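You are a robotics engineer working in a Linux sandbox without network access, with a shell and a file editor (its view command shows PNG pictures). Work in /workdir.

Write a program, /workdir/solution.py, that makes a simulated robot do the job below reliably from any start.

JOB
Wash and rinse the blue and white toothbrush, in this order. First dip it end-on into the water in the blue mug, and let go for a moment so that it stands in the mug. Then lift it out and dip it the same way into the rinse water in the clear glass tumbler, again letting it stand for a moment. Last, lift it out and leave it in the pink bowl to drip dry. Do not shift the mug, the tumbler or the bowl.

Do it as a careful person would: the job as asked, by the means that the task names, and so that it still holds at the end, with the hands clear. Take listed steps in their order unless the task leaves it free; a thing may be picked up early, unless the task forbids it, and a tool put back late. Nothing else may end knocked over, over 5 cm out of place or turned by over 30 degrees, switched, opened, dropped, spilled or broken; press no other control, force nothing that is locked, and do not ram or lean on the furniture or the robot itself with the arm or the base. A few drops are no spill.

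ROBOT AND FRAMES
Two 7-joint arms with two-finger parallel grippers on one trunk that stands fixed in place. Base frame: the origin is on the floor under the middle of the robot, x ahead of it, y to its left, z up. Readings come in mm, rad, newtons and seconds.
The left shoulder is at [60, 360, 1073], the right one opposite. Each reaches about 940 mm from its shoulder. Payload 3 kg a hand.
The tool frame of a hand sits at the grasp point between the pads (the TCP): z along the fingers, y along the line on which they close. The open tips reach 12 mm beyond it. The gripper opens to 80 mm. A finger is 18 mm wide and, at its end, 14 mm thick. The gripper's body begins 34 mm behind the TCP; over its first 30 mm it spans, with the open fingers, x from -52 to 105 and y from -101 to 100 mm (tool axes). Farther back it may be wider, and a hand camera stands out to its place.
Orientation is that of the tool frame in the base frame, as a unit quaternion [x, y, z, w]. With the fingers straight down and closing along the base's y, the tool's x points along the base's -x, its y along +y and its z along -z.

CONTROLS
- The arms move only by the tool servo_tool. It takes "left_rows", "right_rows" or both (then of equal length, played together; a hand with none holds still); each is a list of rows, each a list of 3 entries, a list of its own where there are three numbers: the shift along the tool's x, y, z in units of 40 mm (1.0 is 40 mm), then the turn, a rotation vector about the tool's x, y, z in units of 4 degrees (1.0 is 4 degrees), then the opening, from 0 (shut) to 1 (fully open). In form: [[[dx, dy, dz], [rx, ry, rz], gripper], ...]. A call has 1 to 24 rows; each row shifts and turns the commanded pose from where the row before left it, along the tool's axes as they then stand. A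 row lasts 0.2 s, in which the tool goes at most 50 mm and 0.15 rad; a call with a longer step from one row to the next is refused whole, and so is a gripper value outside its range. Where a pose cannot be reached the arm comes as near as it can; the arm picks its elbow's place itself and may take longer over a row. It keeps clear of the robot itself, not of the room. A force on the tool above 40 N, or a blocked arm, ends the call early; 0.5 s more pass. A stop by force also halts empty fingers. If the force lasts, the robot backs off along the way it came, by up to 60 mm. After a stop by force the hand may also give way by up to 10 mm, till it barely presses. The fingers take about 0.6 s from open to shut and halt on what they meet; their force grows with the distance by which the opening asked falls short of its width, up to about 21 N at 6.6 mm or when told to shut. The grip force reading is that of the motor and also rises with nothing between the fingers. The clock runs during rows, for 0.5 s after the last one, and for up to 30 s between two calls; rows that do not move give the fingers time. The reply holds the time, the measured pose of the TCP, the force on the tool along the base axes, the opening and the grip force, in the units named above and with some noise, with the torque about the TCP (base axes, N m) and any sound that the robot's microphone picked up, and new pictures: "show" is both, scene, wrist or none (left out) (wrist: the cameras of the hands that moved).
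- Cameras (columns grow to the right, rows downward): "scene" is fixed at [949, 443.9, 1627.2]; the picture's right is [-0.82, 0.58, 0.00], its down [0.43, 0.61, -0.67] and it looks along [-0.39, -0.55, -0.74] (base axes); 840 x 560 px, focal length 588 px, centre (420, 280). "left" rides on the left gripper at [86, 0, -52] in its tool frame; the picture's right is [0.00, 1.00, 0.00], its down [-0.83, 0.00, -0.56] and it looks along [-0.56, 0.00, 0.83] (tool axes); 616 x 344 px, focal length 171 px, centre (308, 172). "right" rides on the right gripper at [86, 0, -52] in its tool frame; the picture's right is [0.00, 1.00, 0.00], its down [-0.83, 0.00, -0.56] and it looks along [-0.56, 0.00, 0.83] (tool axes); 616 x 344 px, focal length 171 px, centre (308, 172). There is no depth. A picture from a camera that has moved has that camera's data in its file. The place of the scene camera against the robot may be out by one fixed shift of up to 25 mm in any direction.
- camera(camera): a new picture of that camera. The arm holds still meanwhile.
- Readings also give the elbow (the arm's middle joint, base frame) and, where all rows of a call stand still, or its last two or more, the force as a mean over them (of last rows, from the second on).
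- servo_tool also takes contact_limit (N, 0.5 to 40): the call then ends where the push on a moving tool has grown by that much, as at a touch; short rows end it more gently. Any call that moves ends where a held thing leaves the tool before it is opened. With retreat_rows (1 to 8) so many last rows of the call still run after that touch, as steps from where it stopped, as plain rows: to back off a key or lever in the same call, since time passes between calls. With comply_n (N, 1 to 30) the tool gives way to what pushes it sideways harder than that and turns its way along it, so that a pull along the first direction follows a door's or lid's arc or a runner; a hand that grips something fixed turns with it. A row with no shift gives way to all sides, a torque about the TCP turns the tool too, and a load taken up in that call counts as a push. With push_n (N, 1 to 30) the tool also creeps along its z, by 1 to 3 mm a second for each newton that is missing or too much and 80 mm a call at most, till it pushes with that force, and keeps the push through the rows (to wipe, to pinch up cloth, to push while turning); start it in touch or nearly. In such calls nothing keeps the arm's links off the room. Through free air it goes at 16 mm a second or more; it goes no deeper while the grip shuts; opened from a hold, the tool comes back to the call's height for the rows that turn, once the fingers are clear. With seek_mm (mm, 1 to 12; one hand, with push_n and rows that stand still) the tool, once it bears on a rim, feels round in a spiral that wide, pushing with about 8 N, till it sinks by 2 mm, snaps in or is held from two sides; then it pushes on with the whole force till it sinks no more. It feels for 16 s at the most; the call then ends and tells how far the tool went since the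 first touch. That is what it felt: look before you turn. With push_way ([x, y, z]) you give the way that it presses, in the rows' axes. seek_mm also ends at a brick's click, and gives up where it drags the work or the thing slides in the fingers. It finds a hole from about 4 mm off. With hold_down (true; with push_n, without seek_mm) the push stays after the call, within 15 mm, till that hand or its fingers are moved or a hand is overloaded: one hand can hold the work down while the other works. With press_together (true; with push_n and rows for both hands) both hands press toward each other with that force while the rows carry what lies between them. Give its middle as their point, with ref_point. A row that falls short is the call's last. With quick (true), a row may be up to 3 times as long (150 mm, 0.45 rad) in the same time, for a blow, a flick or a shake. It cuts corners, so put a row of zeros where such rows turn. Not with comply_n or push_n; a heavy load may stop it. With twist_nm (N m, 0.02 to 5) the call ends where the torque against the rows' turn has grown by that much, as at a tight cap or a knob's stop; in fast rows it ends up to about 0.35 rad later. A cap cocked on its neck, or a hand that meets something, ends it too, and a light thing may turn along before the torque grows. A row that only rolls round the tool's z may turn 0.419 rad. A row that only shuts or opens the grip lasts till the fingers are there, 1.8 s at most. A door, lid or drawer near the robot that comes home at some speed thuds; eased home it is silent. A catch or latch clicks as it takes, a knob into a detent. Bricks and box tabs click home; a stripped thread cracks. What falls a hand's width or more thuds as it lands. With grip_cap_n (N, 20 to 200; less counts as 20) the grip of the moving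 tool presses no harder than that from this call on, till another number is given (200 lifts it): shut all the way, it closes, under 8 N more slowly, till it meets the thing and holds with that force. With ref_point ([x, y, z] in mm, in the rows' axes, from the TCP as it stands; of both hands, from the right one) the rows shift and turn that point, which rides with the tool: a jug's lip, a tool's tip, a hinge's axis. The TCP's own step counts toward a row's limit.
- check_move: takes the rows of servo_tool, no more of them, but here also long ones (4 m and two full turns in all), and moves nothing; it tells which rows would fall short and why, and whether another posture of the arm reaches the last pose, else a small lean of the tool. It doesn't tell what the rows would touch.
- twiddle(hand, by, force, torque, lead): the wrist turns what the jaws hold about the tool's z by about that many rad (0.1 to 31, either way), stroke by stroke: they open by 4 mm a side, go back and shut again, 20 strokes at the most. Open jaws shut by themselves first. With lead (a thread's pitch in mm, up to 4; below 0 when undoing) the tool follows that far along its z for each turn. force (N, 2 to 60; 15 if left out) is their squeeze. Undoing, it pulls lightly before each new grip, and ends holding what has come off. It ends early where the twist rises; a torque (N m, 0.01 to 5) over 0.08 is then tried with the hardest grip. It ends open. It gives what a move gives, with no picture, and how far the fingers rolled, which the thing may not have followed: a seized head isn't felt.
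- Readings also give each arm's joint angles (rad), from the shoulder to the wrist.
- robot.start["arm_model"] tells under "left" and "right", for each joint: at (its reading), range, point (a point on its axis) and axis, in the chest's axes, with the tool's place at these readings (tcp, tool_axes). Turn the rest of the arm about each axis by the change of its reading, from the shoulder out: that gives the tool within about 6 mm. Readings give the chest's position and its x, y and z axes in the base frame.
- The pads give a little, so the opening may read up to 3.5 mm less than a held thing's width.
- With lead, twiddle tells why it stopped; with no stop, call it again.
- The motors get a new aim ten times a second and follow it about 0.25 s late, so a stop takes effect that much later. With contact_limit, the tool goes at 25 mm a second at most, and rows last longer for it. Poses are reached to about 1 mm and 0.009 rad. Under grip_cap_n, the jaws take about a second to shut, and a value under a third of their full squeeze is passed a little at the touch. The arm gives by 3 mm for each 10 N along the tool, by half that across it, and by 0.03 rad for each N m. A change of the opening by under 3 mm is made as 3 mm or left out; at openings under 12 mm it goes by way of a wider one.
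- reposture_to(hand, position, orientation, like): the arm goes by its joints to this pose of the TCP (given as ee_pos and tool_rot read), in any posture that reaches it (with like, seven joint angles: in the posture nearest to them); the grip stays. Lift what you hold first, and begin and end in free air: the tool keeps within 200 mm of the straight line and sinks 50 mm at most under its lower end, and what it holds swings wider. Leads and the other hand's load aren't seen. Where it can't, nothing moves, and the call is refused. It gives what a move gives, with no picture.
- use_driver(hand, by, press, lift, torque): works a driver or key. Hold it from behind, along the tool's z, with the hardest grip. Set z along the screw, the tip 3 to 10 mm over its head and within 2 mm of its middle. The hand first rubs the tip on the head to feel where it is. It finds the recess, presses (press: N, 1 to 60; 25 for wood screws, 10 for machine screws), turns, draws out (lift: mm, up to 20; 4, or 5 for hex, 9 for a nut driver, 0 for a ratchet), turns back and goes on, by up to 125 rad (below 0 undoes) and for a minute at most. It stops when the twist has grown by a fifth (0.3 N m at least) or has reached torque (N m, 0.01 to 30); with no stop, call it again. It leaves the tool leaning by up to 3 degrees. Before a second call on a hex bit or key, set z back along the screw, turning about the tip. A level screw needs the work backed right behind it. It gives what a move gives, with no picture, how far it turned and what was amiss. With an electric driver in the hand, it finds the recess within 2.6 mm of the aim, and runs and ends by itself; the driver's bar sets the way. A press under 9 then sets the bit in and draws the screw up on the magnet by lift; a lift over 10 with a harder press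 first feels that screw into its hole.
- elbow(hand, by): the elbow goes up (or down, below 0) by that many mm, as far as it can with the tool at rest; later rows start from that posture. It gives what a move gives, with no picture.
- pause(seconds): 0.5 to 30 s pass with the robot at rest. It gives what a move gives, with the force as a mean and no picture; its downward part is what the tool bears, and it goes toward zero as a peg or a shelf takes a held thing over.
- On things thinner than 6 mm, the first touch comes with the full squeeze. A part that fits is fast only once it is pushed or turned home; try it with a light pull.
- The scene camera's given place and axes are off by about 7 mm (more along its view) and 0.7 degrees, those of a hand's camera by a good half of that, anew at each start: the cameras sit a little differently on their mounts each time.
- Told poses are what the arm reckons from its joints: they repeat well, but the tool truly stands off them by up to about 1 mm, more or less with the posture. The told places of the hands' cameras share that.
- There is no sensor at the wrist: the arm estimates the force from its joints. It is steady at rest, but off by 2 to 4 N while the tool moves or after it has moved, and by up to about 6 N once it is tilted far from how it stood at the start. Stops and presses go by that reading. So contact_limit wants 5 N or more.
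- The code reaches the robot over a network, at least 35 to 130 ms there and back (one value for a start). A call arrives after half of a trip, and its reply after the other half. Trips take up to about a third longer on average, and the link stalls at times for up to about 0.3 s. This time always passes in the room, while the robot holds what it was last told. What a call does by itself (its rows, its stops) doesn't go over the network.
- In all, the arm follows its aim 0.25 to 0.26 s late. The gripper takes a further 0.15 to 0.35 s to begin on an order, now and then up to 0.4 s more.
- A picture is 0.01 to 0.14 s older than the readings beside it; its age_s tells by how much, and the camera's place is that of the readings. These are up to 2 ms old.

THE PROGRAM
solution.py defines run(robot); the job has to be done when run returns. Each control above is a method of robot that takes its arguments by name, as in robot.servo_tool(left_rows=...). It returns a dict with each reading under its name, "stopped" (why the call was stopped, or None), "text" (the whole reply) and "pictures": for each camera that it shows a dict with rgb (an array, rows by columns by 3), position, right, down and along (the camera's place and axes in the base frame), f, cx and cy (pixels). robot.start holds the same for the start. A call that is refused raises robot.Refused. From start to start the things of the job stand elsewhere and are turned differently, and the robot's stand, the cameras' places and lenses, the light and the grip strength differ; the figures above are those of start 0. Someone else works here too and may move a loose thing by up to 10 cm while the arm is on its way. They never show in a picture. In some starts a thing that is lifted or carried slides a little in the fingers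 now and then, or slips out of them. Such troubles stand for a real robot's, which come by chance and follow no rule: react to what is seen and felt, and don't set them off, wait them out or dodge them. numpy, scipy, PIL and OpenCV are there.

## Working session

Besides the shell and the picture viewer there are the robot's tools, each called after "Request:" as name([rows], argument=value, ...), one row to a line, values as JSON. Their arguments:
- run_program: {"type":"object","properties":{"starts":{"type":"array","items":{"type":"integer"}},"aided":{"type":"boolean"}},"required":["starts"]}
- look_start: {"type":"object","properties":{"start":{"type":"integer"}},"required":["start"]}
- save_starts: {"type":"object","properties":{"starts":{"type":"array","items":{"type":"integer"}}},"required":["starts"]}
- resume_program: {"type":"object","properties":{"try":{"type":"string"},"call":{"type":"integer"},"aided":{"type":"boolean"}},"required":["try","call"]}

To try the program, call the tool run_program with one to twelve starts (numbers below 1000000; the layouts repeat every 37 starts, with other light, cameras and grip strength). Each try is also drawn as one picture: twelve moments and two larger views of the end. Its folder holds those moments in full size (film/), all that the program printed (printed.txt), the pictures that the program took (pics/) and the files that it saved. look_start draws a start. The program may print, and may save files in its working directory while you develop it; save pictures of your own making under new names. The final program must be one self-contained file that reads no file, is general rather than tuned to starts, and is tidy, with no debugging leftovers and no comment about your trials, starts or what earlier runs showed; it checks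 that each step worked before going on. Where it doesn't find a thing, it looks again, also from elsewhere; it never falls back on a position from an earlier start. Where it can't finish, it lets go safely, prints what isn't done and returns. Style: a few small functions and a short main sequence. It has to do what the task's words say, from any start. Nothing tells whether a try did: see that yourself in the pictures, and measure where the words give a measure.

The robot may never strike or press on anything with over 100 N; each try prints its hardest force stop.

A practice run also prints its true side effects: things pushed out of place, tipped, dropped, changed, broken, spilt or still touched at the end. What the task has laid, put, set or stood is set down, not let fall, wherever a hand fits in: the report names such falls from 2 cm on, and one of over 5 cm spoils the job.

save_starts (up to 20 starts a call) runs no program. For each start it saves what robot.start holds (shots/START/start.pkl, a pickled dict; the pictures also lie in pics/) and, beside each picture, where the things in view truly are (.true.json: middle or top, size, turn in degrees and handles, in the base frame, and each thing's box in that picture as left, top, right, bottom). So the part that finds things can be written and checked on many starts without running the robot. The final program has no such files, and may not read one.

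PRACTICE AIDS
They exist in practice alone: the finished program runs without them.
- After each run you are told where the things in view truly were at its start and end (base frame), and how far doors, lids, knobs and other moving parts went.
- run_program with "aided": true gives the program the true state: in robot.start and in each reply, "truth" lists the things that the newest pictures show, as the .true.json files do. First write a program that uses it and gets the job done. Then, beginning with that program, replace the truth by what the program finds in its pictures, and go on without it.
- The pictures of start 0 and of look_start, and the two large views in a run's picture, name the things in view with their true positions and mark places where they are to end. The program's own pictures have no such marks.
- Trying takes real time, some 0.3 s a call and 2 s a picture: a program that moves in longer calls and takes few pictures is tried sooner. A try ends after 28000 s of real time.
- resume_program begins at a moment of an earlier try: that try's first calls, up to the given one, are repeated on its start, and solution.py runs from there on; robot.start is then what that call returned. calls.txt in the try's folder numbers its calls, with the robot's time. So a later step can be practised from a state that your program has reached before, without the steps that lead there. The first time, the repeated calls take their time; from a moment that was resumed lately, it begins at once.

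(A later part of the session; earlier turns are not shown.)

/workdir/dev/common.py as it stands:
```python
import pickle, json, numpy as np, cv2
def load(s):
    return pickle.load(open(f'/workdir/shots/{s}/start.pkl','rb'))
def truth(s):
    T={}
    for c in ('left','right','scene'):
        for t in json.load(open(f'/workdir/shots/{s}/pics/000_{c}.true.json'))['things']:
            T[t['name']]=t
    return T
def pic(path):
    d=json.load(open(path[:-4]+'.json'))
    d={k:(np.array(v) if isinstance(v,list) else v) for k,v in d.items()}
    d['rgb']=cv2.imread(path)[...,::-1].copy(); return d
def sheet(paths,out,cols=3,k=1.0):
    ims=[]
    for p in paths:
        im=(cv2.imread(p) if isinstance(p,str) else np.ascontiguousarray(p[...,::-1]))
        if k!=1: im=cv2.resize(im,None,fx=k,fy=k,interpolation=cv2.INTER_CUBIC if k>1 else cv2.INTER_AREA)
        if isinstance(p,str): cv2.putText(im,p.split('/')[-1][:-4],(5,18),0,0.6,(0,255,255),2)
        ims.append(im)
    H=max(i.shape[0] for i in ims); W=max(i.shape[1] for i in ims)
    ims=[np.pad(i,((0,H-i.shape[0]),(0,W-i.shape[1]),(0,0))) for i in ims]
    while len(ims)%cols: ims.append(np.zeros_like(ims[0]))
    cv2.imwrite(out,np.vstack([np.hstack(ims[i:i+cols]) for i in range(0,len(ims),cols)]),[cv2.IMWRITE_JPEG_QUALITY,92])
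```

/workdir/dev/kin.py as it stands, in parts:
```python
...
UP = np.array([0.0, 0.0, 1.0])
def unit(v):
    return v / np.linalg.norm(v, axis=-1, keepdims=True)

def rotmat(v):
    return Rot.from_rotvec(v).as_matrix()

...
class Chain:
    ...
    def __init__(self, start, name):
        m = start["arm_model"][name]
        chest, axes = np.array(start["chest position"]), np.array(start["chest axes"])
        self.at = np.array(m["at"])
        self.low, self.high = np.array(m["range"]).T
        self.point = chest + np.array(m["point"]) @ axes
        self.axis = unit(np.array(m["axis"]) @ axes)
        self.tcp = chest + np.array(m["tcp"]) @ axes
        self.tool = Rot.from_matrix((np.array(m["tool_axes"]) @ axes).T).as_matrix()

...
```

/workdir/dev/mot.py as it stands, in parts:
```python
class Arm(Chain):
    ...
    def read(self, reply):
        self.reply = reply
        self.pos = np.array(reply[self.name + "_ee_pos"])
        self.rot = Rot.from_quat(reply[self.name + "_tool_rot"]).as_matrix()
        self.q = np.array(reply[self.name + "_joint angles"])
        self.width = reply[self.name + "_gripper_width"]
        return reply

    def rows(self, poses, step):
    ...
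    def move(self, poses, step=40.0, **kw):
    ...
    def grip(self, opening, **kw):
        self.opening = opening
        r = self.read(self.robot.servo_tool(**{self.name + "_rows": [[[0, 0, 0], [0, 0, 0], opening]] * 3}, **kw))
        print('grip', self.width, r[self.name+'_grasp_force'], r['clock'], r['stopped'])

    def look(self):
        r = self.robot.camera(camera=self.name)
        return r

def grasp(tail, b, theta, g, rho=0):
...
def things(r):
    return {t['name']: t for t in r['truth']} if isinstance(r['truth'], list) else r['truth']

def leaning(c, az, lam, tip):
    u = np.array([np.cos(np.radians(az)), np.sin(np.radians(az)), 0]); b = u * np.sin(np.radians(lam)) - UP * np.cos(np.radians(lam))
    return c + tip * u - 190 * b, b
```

View /workdir/dev/z.jpg

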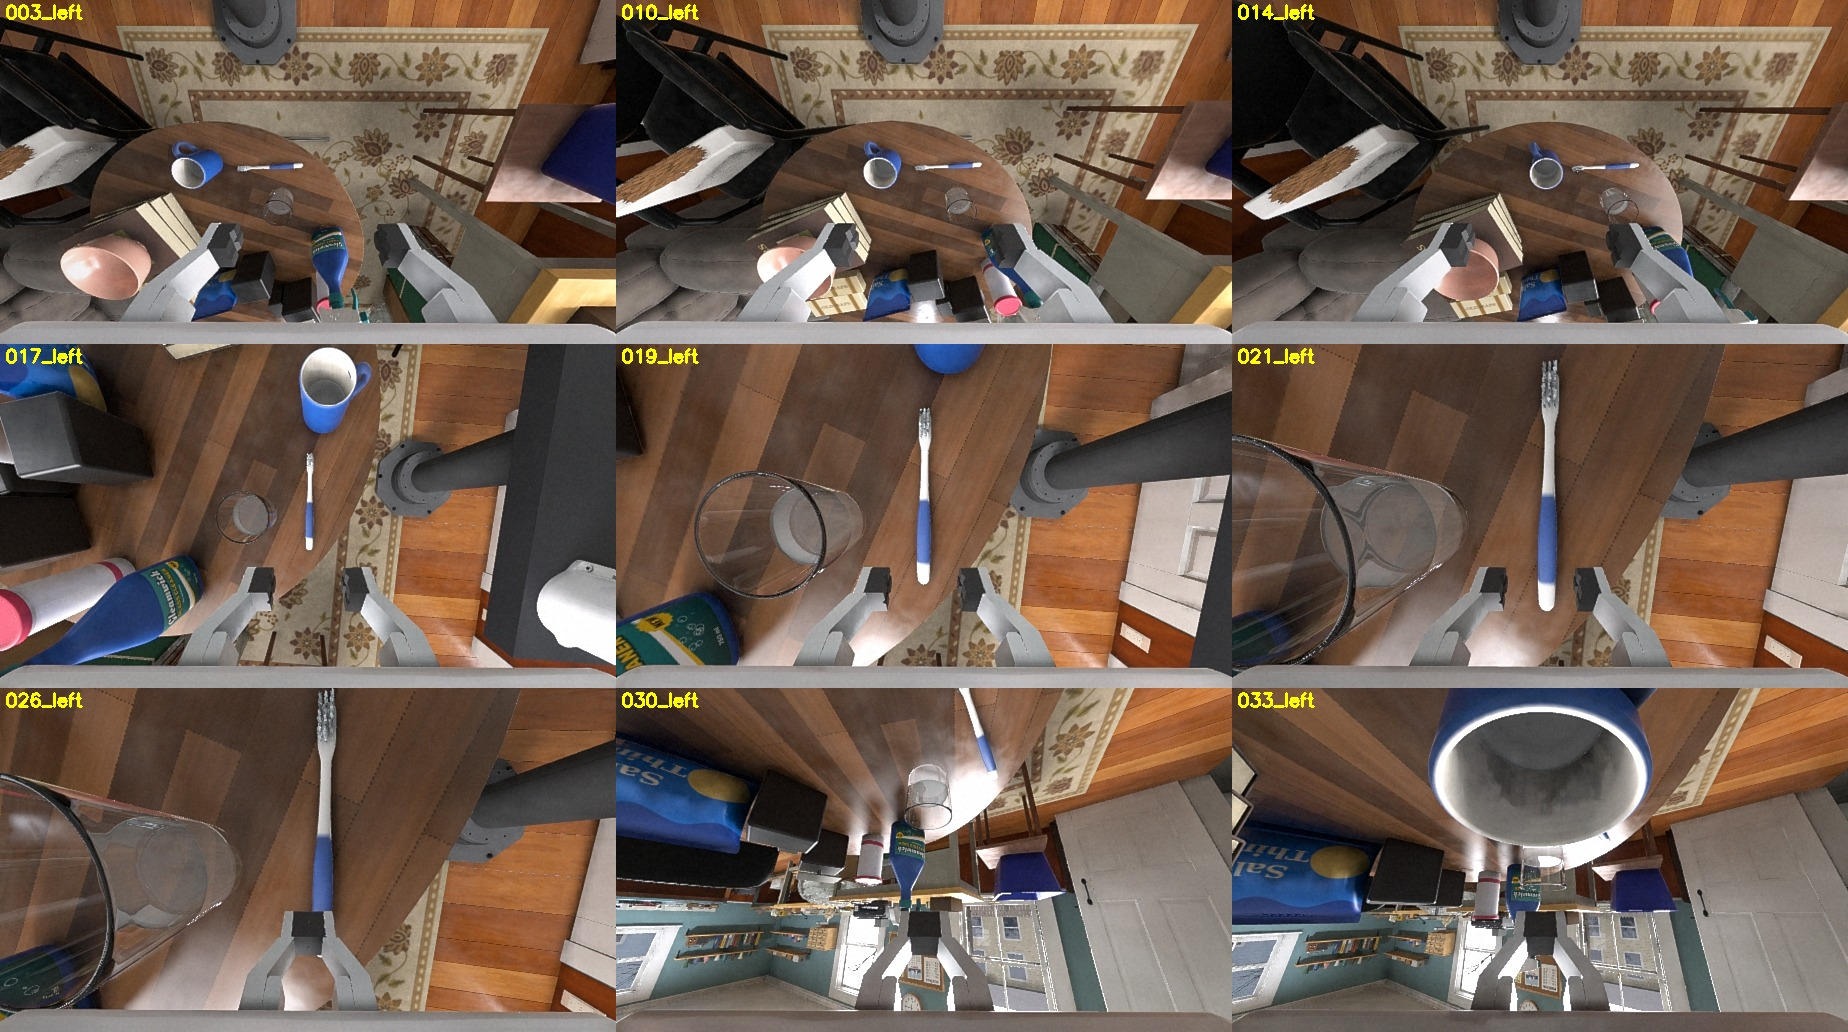

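```bash
cd /workdir/dev; cat > e2.py <<'E'

def tb(r):
    t = things(r).get('toothbrush'); print('   TB', t); return t

def frame(z, x):
    z = unit(np.array(z, float)); x = np.array(x, float); x = unit(x - x @ z * z)
    return np.column_stack([x, np.cross(z, x), z])

def axis_of(t):
    c, h = np.array(t['centre']), np.array(t['handles'][0])
    yaw, tilt = np.radians(t['yaw']), np.radians(t['tilt'])
    b = unit(c - h)
    return h, b

def run(robot):
    T = things(robot.start)
    L, R = Arm(robot, 'left'), Arm(robot, 'right')
    down = np.diag([-1., 1, -1])
    # hand portraits
    R.move([(np.array([500, -150, 1200.]), down)])
    L.move([(np.array([500, 300, 1250.]), down), (np.array([500, 120, 1230.]), rotmat([-1.0,0,0]) @ rotmat([0,0,-np.pi/2]) @ down)]); L.look(); robot.camera(camera='scene')
    R.move([(np.array([500, -150, 1200.]), rotmat([0,0,np.pi/2]) @ down)]); L.look(); robot.camera(camera='scene')
    R.grip(0); L.look(); robot.camera(camera='scene')
    R.opening = 0.5
    L.move([(np.array([450, 450, 1250.]), down)])
    R.move([(np.array([500, -150, 1200.]), down)])
    t = T['toothbrush']; yaw = np.radians(t['yaw']); b = np.array([np.cos(yaw), np.sin(yaw), 0])
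    tail = np.array(t['centre']) - 95 * b; tail[2] = 755
    p, r = grasp(tail, b, 35, 40)
    R.move([(p + 250 * UP, r)])
    R.move([(p + 100 * UP, r)]); R.look()
    R.move([(p + 25 * UP, r)])
    R.move([(p, r)], 5, contact_limit=6); R.look()
    R.move([(R.pos + 2 * UP, r)], 5)
    R.grip(0); tb(R.look())
    R.move([(p + 250 * UP, r)]); tb(R.look())
    m = T['mug']; y = np.radians(m['yaw']); c = np.array(m['centre']) - 18 * np.array([np.cos(y), np.sin(y), 0]); c[2] = 765
    tail, b = leaning(c, 200, 23, 18)
    p, r = grasp(tail, b, 35, 40)
    R.move([(p - 120 * b, r)]); tb(R.look())
    R.move([(p, r)], 15); tb(R.look()); robot.camera(camera='scene')
    R.grip(0.6); tb(R.look()); robot.pause(seconds=2); tb(R.look()); robot.camera(camera='scene')
    R.move([(p - 60 * r[:, 2], r)], 15); tb(R.look()); robot.pause(seconds=5); tb(robot.camera(camera='scene'))
E
cat kin.py mot.py e2.py > ../solution.py
```

```text
(no output)
```

Request:
run_program(starts=[22], aided=true)

```text
start 22: the program ran to its end; ended at 48 s after 37 calls; force stops 1, the hardest at 40 N; side effects: none; picture: runs/004_start22/film.png
truly, at the start (base frame, mm): toothbrush middle [618.0, -148.0, 758.0], turned 83.0 degrees; mug middle [765.0, 13.0, 797.0], turned -89.0 degrees; tumbler middle [705.0, 151.0, 796.0], turned 146.0 degrees; pink bowl middle [835.0, -280.0, 899.0], turned 90.0 degrees; spray bottle trigger middle [857.0, 300.0, 975.0], turned to -0.0 degrees (shut 0.0, open 20.0); book middle [850.0, -312.0, 842.0], turned 114.0 degrees; book middle [850.0, -316.0, 805.0], turned 111.0 degrees
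truly, at the end (base frame, mm): toothbrush middle [618.0, -148.0, 758.0], turned 83.0 degrees; mug middle [765.0, 13.0, 797.0], turned -89.0 degrees; tumbler middle [705.0, 151.0, 796.0], turned 146.0 degrees; pink bowl middle [836.0, -280.0, 899.0], turned 90.0 degrees; black tea tin middle [995.0, 25.0, 807.0], turned 105.0 degrees; spray bottle middle [870.0, 265.0, 885.0], turned -70.0 degrees; spray bottle trigger middle [857.0, 300.0, 975.0], turned to -0.0 degrees (shut 0.0, open 20.0); blue cracker bag middle [1050.0, -95.0, 822.0], turned 112.0 degrees; lid middle [1015.0, 265.0, 891.0], turned 110.0 degrees; wipes canister middle [1015.0, 265.0, 821.0], turned 110.0 degrees; book middle [851.0, -312.0, 842.0], turned 113.0 degrees; book middle [850.0, -316.0, 805.0], turned 111.0 degrees; book middle [850.0, -320.0, 768.0], turned 108.0 degrees; dial scale pan middle [1145.0, 187.0, 888.0], slid to -0.0 (shut -2.0, open 20.0); light meter middle [1150.0, 95.0, 787.0], turned 110.0 degrees; dial postal scale middle [1143.0, 186.0, 806.0], turned 112.0 degrees
truly, parts that move: spray bottle trigger turns from 0 (shut) to 20 (open) degrees: -0 at the start, -0 to -0 on the way, -0 at the end; dial scale pan slides from -2 (shut) to 20 (open) mm: -0 at the start, -0 to -0 on the way, -0 at the end
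152 1.059 0.592 0.946] F [0.6, 0.2, 1.5] w 40.0
STOP stopped in row 2 (right hand): the force on the tool changed by as much as was asked; the commanded pose now lies on the row's line, as far along as the tool got
right t 25.3 err [-0.1  1.3 68.3] [ 0.07 -0.05  0.05] q [0.044 0.483 0.157 2.149 1.063 0.59  0.941] F [0.3, -0.2, 2.8] w 40.0
right t 26.1 err [-0.1 -0.1 -0.1] [-0.    0.03  0.03] q [0.045 0.478 0.155 2.15  1.059 0.593 0.946] F [0.2, 0.0, 2.2] w 40.0
grip 0.0 32.1 27.6 None
   TB {'name': 'toothbrush', 'centre': [618.0, -148.0, 758.0], 'size': [190.0, 15.0, 17.0], 'yaw': 83.0, 'tilt': 0, 'foot_top_z': [750.0, 767.0], 'handles': [[614.0, -185.0, 754.0]]}
right t 29.2 err [ 0.1 -0.2 -0.2] [-0.    0.03  0.03] q [0.063 0.11  0.091 2.178 0.806 0.852 1.299] F [-0.9, 0.5, 0.1] w 0.0
   TB {'name': 'toothbrush', 'centre': [618.0, -148.0, 758.0], 'size': [190.0, 15.0, 17.0], 'yaw': 83.0, 'tilt': 0, 'foot_top_z': [750.0, 767.0], 'handles': [[614.0, -185.0, 754.0]]}
right t 33.8 err [-0.8  0.1 -0.6] [ 0.22 -0.61 -0.08] q [ 0.449  1.072  0.12   0.733 -0.236  0.803  0.246] F [0.4, -0.1, -0.4] w 0.0
   TB {'name': 'toothbrush', 'centre': [618.0, -148.0, 758.0], 'size': [190.0, 15.0, 17.0], 'yaw': 83.0, 'tilt': 0, 'foot_top_z': [750.0, 767.0], 'handles': [[614.0, -185.0, 754.0]]}
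right t 36.1 err [ 0.8 -0.2  0.2] [-0.37  0.35  0.13] q [ 0.461  0.944  0.051  1.251 -0.302  0.401  0.374] F [0.2, 0.2, 0.8] w 0.0
   TB {'name': 'toothbrush', 'centre': [618.0, -148.0, 758.0], 'size': [190.0, 15.0, 17.0], 'yaw': 83.0, 'tilt': 0, 'foot_top_z': [750.0, 767.0], 'handles': [[614.0, -185.0, 754.0]]}
grip 47.8 0.0 37.8 None
   TB {'name': 'toothbrush', 'centre': [618.0, -148.0, 758.0], 'size': [190.0, 15.0, 17.0], 'yaw': 83.0, 'tilt': 0, 'foot_top_z': [750.0, 767.0], 'handles': [[614.0, -185.0, 754.0]]}
   TB {'name': 'toothbrush', 'centre': [618.0, -148.0, 758.0], 'size': [190.0, 15.0, 17.0], 'yaw': 83.0, 'tilt': 0, 'foot_top_z': [750.0, 767.0], 'handles': [[614.0, -185.0, 754.0]]}
right t 42.3 err [ 0.4  0.5 -0.2] [-0.15  0.15 -0.07] q [ 0.457  0.75   0.058  1.459 -0.304  0.393  0.387] F [0.8, 0.2, -0.6] w 47.8
   TB {'name': 'toothbrush', 'centre': [618.0, -148.0, 758.0], 'size': [190.0, 15.0, 17.0], 'yaw': 83.0, 'tilt': 0, 'foot_top_z': [750.0, 767.0], 'handles': [[614.0, -185.0, 754.0]]}
   TB {'name': 'toothbrush', 'centre': [618.0, -148.0, 758.0], 'size': [190.0, 15.0, 17.0], 'yaw': 83.0, 'tilt': 0, 'foot_top_z': [750.0, 767.0], 'handles': [[614.0, -185.0, 754.0]]}
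```

```bash
cd /workdir/runs/004_start22; ls pics | grep png | tr '\n' ' '; grep -v "TB" printed.txt | cut -c1-300
```

```text
000_left.png 000_right.png 000_scene.png 004_left.png 005_scene.png 007_left.png 008_scene.png 010_left.png 011_scene.png 018_right.png 021_right.png 024_right.png 027_right.png 029_right.png 032_right.png 033_scene.png 035_right.png 037_right.png 038_scene.png 040_right.png 043_scene.png right t 1.6 err [-0.5  0.  -0.6] [-0.11  0.11  0.11] q [ 0.204 -0.243  0.215  2.     0.049  1.377  0.403] F [2.0, -1.4, -0.3] w 80.0
left t 5.7 err [0.2 0.  0.5] [ 0.1   0.29 -0.33] q [ 0.719 -0.389 -0.428  2.257  0.922  1.087 -1.672] F [0.7, 3.7, 0.9] w 80.0
right t 9.0 err [0.1 0.  0.1] [ 0.16 -0.   -0.16] q [ 0.353 -0.234  0.084  1.995  0.019  1.382 -1.14 ] F [0.9, -0.4, 1.2] w 80.0
grip 0.0 31.9 11.1 None
left t 14.9 err [-0.7  0.3  1. ] [ 0.11 -0.34  0.  ] q [-0.066 -0.489 -0.119  2.094 -0.059  1.539 -0.171] F [-0.7, -1.3, 0.1] w 80.0
right t 18.1 err [ 0.2 -0.3  0. ] [ 0.    0.   -0.34] q [ 0.201 -0.241  0.216  1.997  0.052  1.379  0.407] F [0.7, -1.1, 0.9] w 40.0
right t 21.7 err [ 0.7  0.4 -0.5] [-0.26 -0.12  0.28] q [0.058 0.115 0.096 2.173 0.806 0.855 1.293] F [0.7, -1.0, 2.1] w 40.0
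right t 23.2 err [0.2 0.1 0.3] [-0.01 -0.12  0.02] q [0.051 0.407 0.141 2.171 1.016 0.632 1.007] F [0.9, 2.0, -0.9] w 40.0
STOP stopped in row 2 (right hand): the force on the tool passed its limit at 40 N (the readings are from after the stop); the commanded pose is now the measured one
right t 24.2 err [-0.7  1.2 46.6] [0.15 0.02 0.08] q [0.045 0.475 0.157 2.152 1.059 0.592 0.946] F [0.6, 0.2, 1.5] w 40.0
STOP stopped in row 2 (right hand): the force on the tool changed by as much as was asked; the commanded pose now lies on the row's line, as far along as the tool got
right t 25.3 err [-0.1  1.3 68.3] [ 0.07 -0.05  0.05] q [0.044 0.483 0.157 2.149 1.063 0.59  0.941] F [0.3, -0.2, 2.8] w 40.0
right t 26.1 err [-0.1 -0.1 -0.1] [-0.    0.03  0.03] q [0.045 0.478 0.155 2.15  1.059 0.593 0.946] F [0.2, 0.0, 2.2] w 40.0
grip 0.0 32.1 27.6 None
right t 29.2 err [ 0.1 -0.2 -0.2] [-0.    0.03  0.03] q [0.063 0.11  0.091 2.178 0.806 0.852 1.299] F [-0.9, 0.5, 0.1] w 0.0
right t 33.8 err [-0.8  0.1 -0.6] [ 0.22 -0.61 -0.08] q [ 0.449  1.072  0.12   0.733 -0.236  0.803  0.246] F [0.4, -0.1, -0.4] w 0.0
right t 36.1 err [ 0.8 -0.2  0.2] [-0.37  0.35  0.13] q [ 0.461  0.944  0.051  1.251 -0.302  0.401  0.374] F [0.2, 0.2, 0.8] w 0.0
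grip 47.8 0.0 37.8 None
right t 42.3 err [ 0.4  0.5 -0.2] [-0.15  0.15 -0.07] q [ 0.457  0.75   0.058  1.459 -0.304  0.393  0.387] F [0.8, 0.2, -0.6] w 47.8
```

View /workdir/runs/004_start22/film.png

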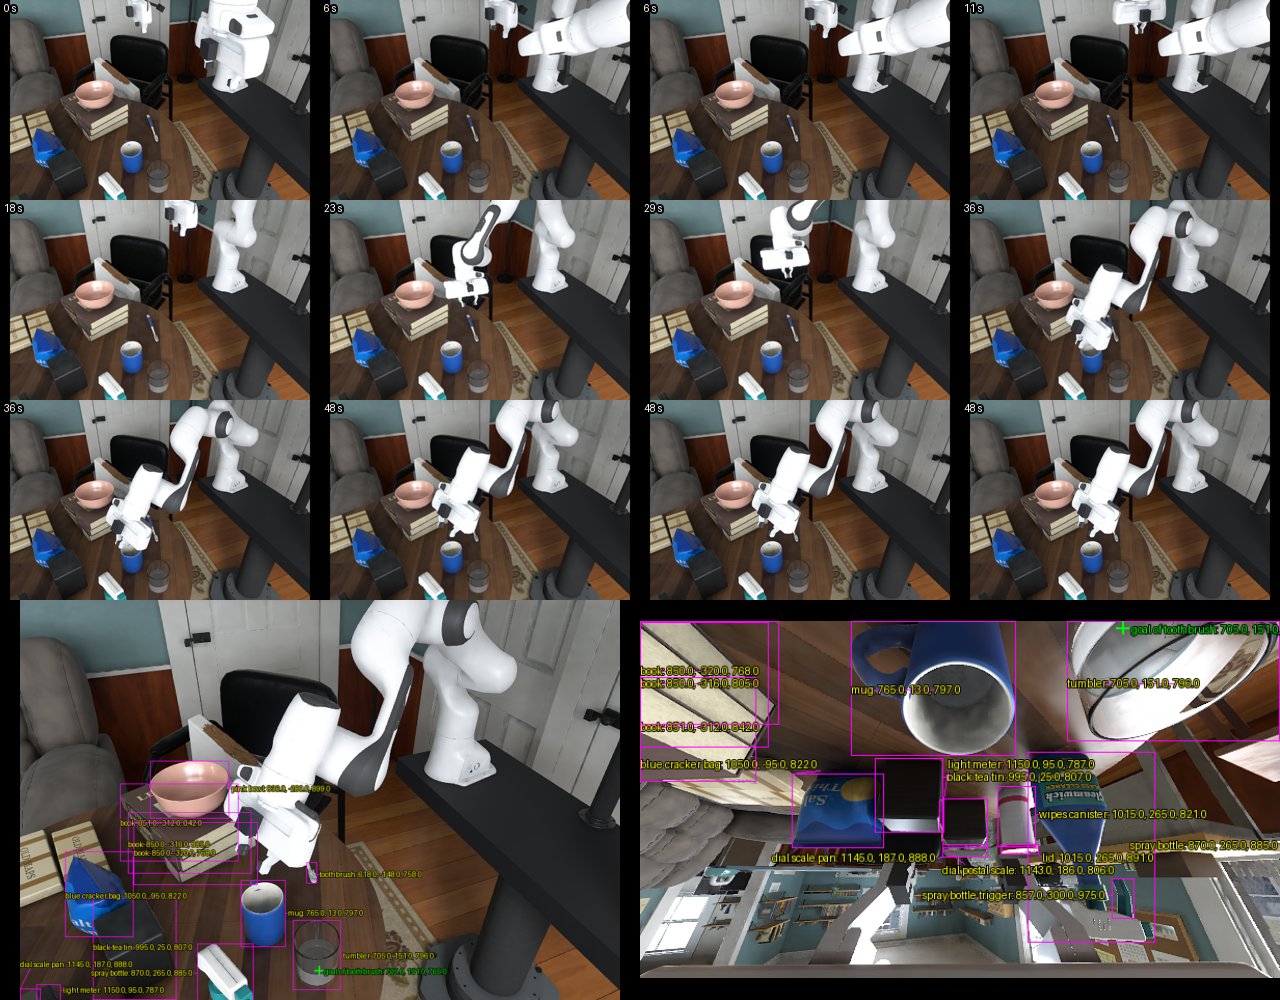

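```bash
cd /workdir/dev; cat > port.py <<'E'
from common import *; from kin import *
def proj(p,X):
    d=X-p['position']; z=d@p['along']; return np.stack([p['cx']+p['f']*(d@p['right'])/z,p['cy']+p['f']*(d@p['down'])/z],-1),z
down=np.diag([-1.,1,-1])
ims=[]
for f,R,plane in (('004_left',down,'xz'),('007_left',rotmat([0,0,np.pi/2])@down,'yz'),('010_left',rotmat([0,0,np.pi/2])@down,'yz')):
    p=pic(f'../runs/004_start22/pics/{f}.png')
    a,z=np.meshgrid(np.arange(-150,150,.5),np.arange(-330,40,.5))
    X=np.stack([a,0*a,z],-1) if plane=='xz' else np.stack([0*a,a,z],-1)
    uv,_=proj(p,np.array([500,-150,1200.])+X@R.T)
    im=cv2.remap(p['rgb'],uv[...,0].astype('f4'),uv[...,1].astype('f4'),cv2.INTER_CUBIC)
    for k in range(-150,150,50): cv2.line(im,((k+150)*2,0),((k+150)*2,740),(255,0,0),1); cv2.putText(im,str(k),((k+150)*2,12),0,.4,(255,255,0))
    for k in range(-300,40,50): cv2.line(im,(0,(k+330)*2),(600,(k+330)*2),(255,0,0),1); cv2.putText(im,str(k),(0,(k+330)*2),0,.4,(255,255,0))
    ims.append(im)
sheet(ims+[pic(f'../runs/004_start22/pics/{f}.png')['rgb'] for f in('004_left','007_left','010_left')],'z.jpg')
E
python3 port.py
```

```text
(no output)
```

View /workdir/dev/z.jpg

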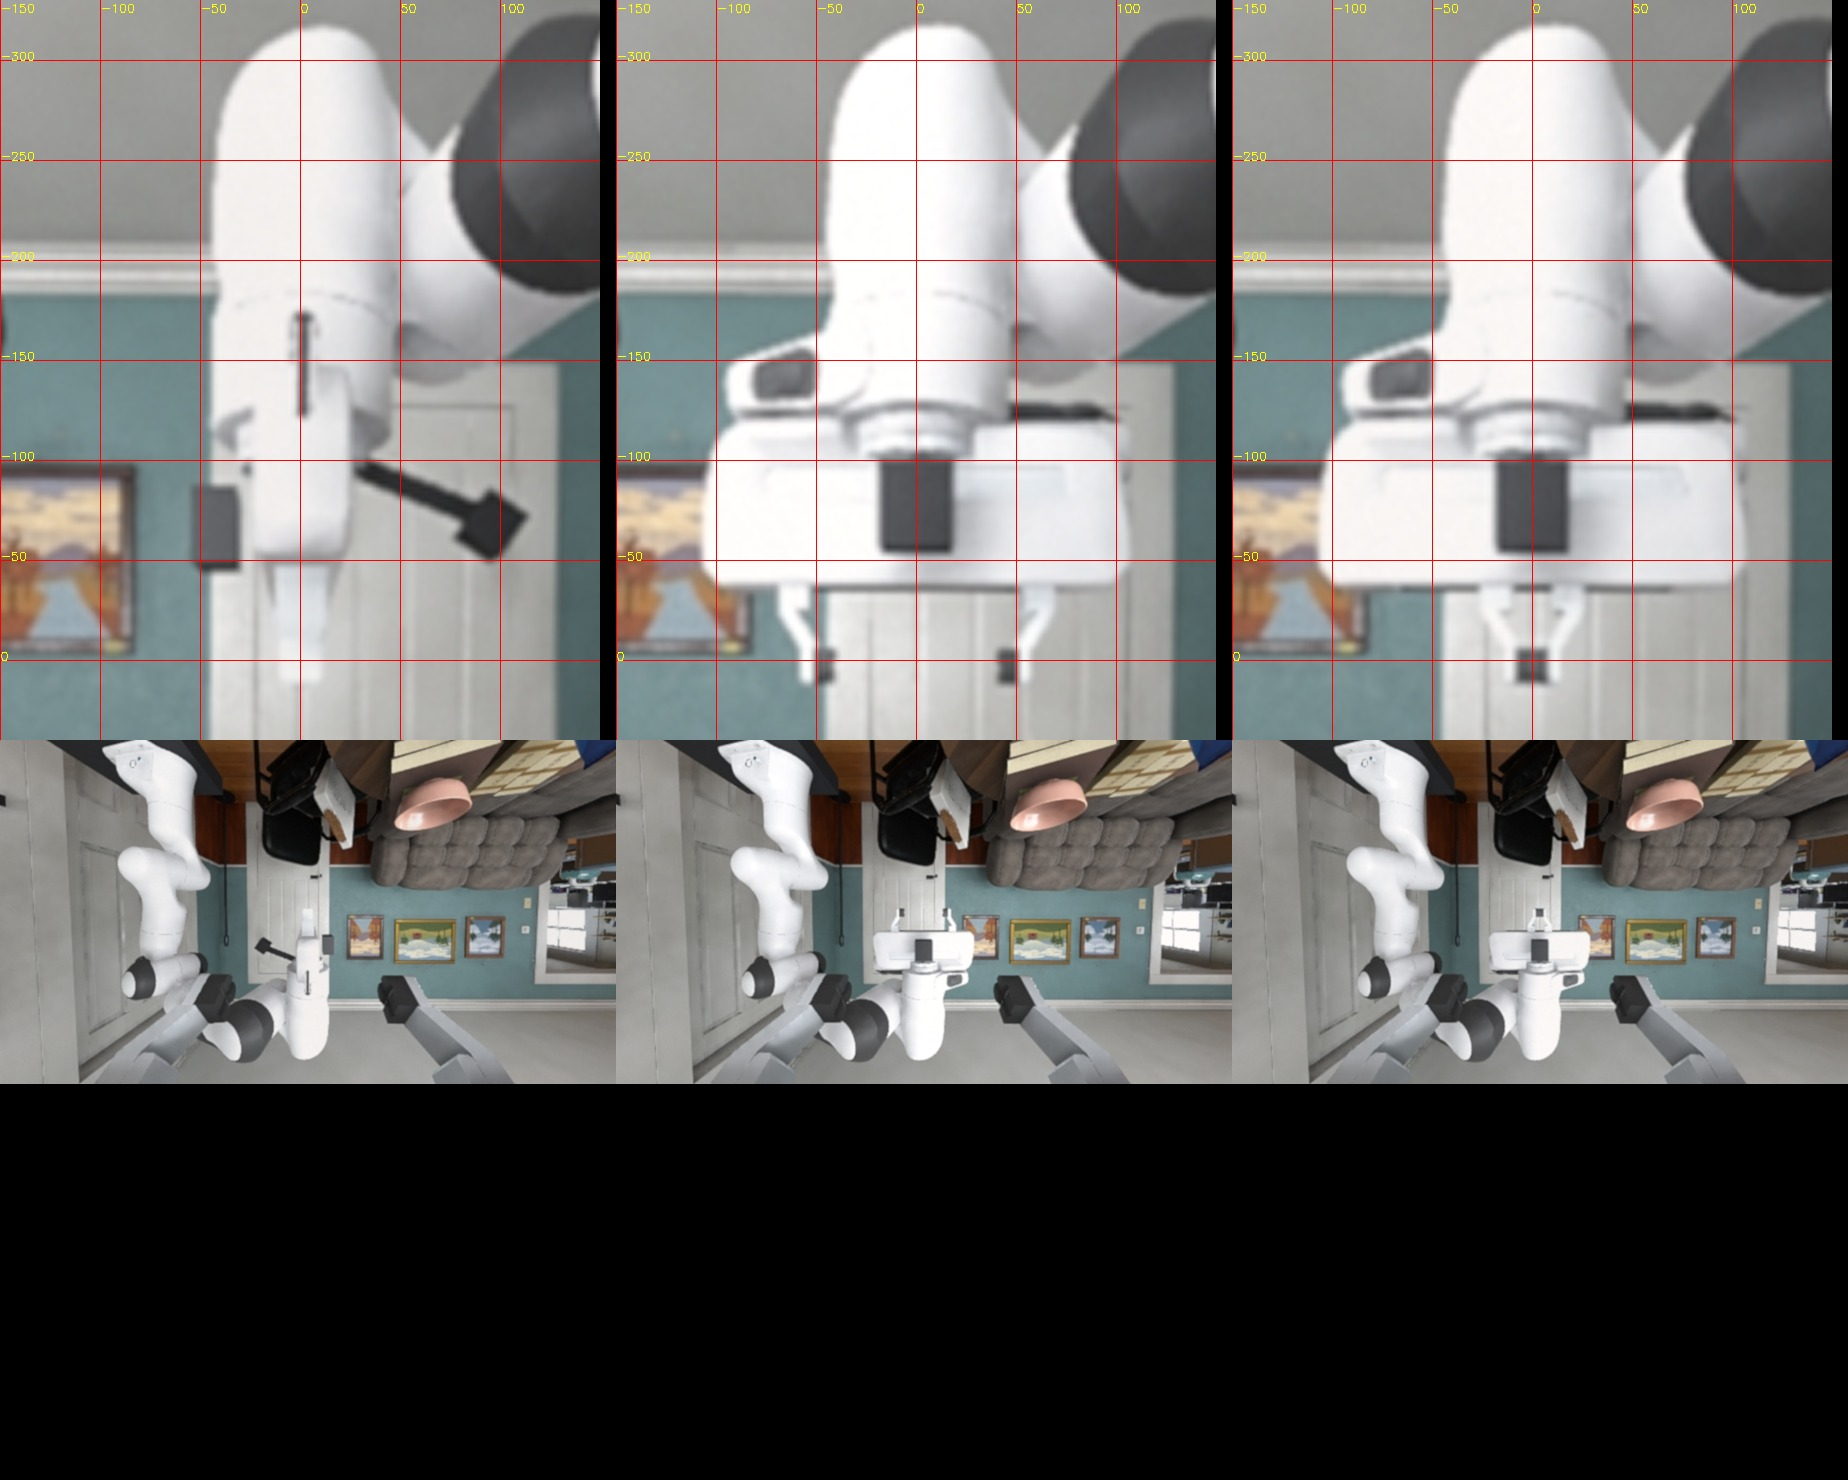

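```bash
cd /workdir/dev; cat > st.py <<'E'
from common import *; from kin import *
import time
def project(p,X):
    d=X-p['position']; z=d@p['along']; z=np.where(z>1,z,1e-3)
    return np.stack([p['cx']+p['f']*(d@p['right'])/z,p['cy']+p['f']*(d@p['down'])/z],-1)
def sample(im,uv): return cv2.remap(im,uv[...,0].astype('f4'),uv[...,1].astype('f4'),cv2.INTER_LINEAR)
def stereo(a,b,k=1.5):
    if (b['position']-a['position'])@a['right']<0: a,b=b,a
    base=b['position']-a['position']; right=unit(base); down=unit(np.cross(a['along'],right)); along=np.cross(right,down)
    f=a['f']*k; nd=int(16*np.ceil(f*np.linalg.norm(base)/140/16))
    u,v=np.meshgrid(np.arange(-300*k-nd,300*k),np.arange(-170*k,150*k))
    rays=along+u[...,None]/f*right+v[...,None]/f*down
    ims=[sample(p['rgb'],project(p,p['position']+1000*rays)) for p in(a,b)]
    m=cv2.StereoSGBM_create(0,nd,5,P1=8*3*25,P2=48*3*25,disp12MaxDiff=1,uniquenessRatio=10,speckleWindowSize=150,speckleRange=1,mode=cv2.STEREO_SGBM_MODE_HH)
    d=m.compute(*ims)/16
    ok=d>3
    return a['position']+rays[ok]*(f*np.linalg.norm(base)/d[ok])[:,None], ims[0][ok], d, ims[0]
if __name__=='__main__':
    P=[pic('../runs/003_start0/pics/%03d_left.png'%i) for i in (3,5,8,10,12,14)]
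    out=[]; V=np.zeros((100,130,45))
    for a,b in zip(P,P[1:]):
        t=time.time(); X,C,d,im=stereo(a,b); print(time.time()-t)
        if len(out)<2: out+= [im,cv2.applyColorMap(np.clip(d*3,0,255).astype('u1'),cv2.COLORMAP_TURBO)]
        H,_=np.histogramdd(X,bins=V.shape,range=((250,1250),(-650,650),(700,1150)))
        from scipy import ndimage as ni
        V+=ni.maximum_filter(H>1,3)
    for n in(1,2):
        h=((V>=n)*np.arange(45)).max(2)
        out.append(cv2.resize(cv2.applyColorMap((h*5.6).astype('u1'),cv2.COLORMAP_TURBO)[...,::-1],None,fx=6,fy=6,interpolation=0))
    sheet(out,'z.jpg',2)
E
python3 st.py
```

```text
1.6215310096740723
0.8237261772155762
0.5635552406311035
0.6219015121459961
0.4962046146392822
```

View /workdir/dev/z.jpg

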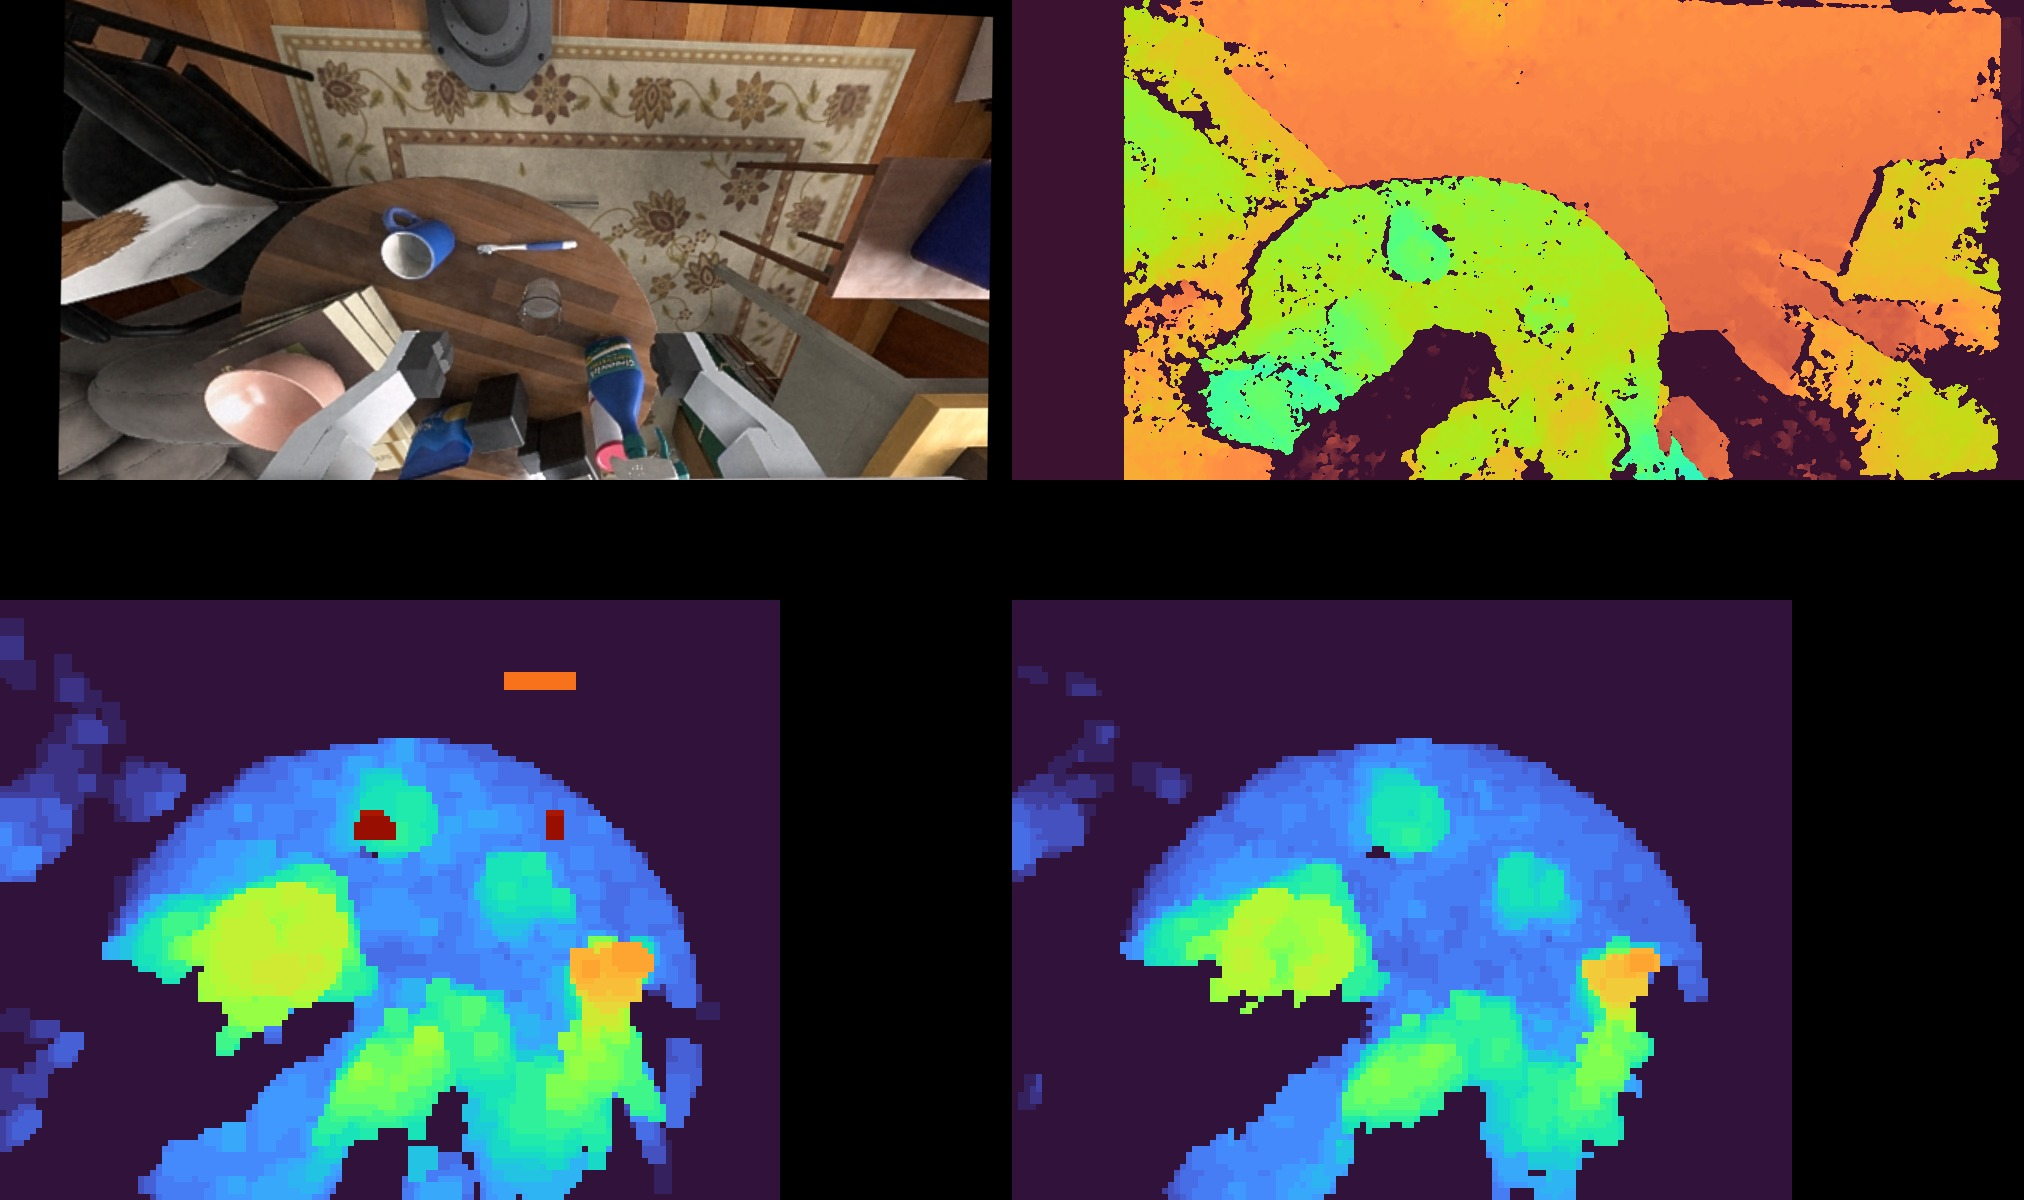

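```bash
cd /workdir/dev; cat > e3.py <<'E'

def run(robot):
    import pickle
    L, R = Arm(robot, 'left'), Arm(robot, 'right')
    down = np.diag([-1., 1, -1]); log = []
    for x, lean, ys in ((400, 0, (75, 0, -75)), (570, 5, (-75, 0, 75)), (740, 15, (75, 0, -75))):
        for y in ys:
            rot = rotmat([0, -np.radians(lean), 0]) @ down
            a, b = L.rows([(np.array([x, y + 215, 1140.]), rot)], 40), R.rows([(np.array([x, y - 215, 1140.]), rot)], 40)
            n = max(len(a), len(b)); still = [[[0, 0, 0], [0, 0, 0], 1.0]]
            r = robot.servo_tool(left_rows=a + still * (n - len(a)), right_rows=b + still * (n - len(b)), show='wrist')
            L.read(r); R.read(r)
            log.append({k: v for k, v in r.items() if k != 'pictures'})
    pickle.dump(log, open('log.pkl', 'wb'))
E
cat kin.py mot.py e3.py > ../solution.py
```

```text
(no output)
```

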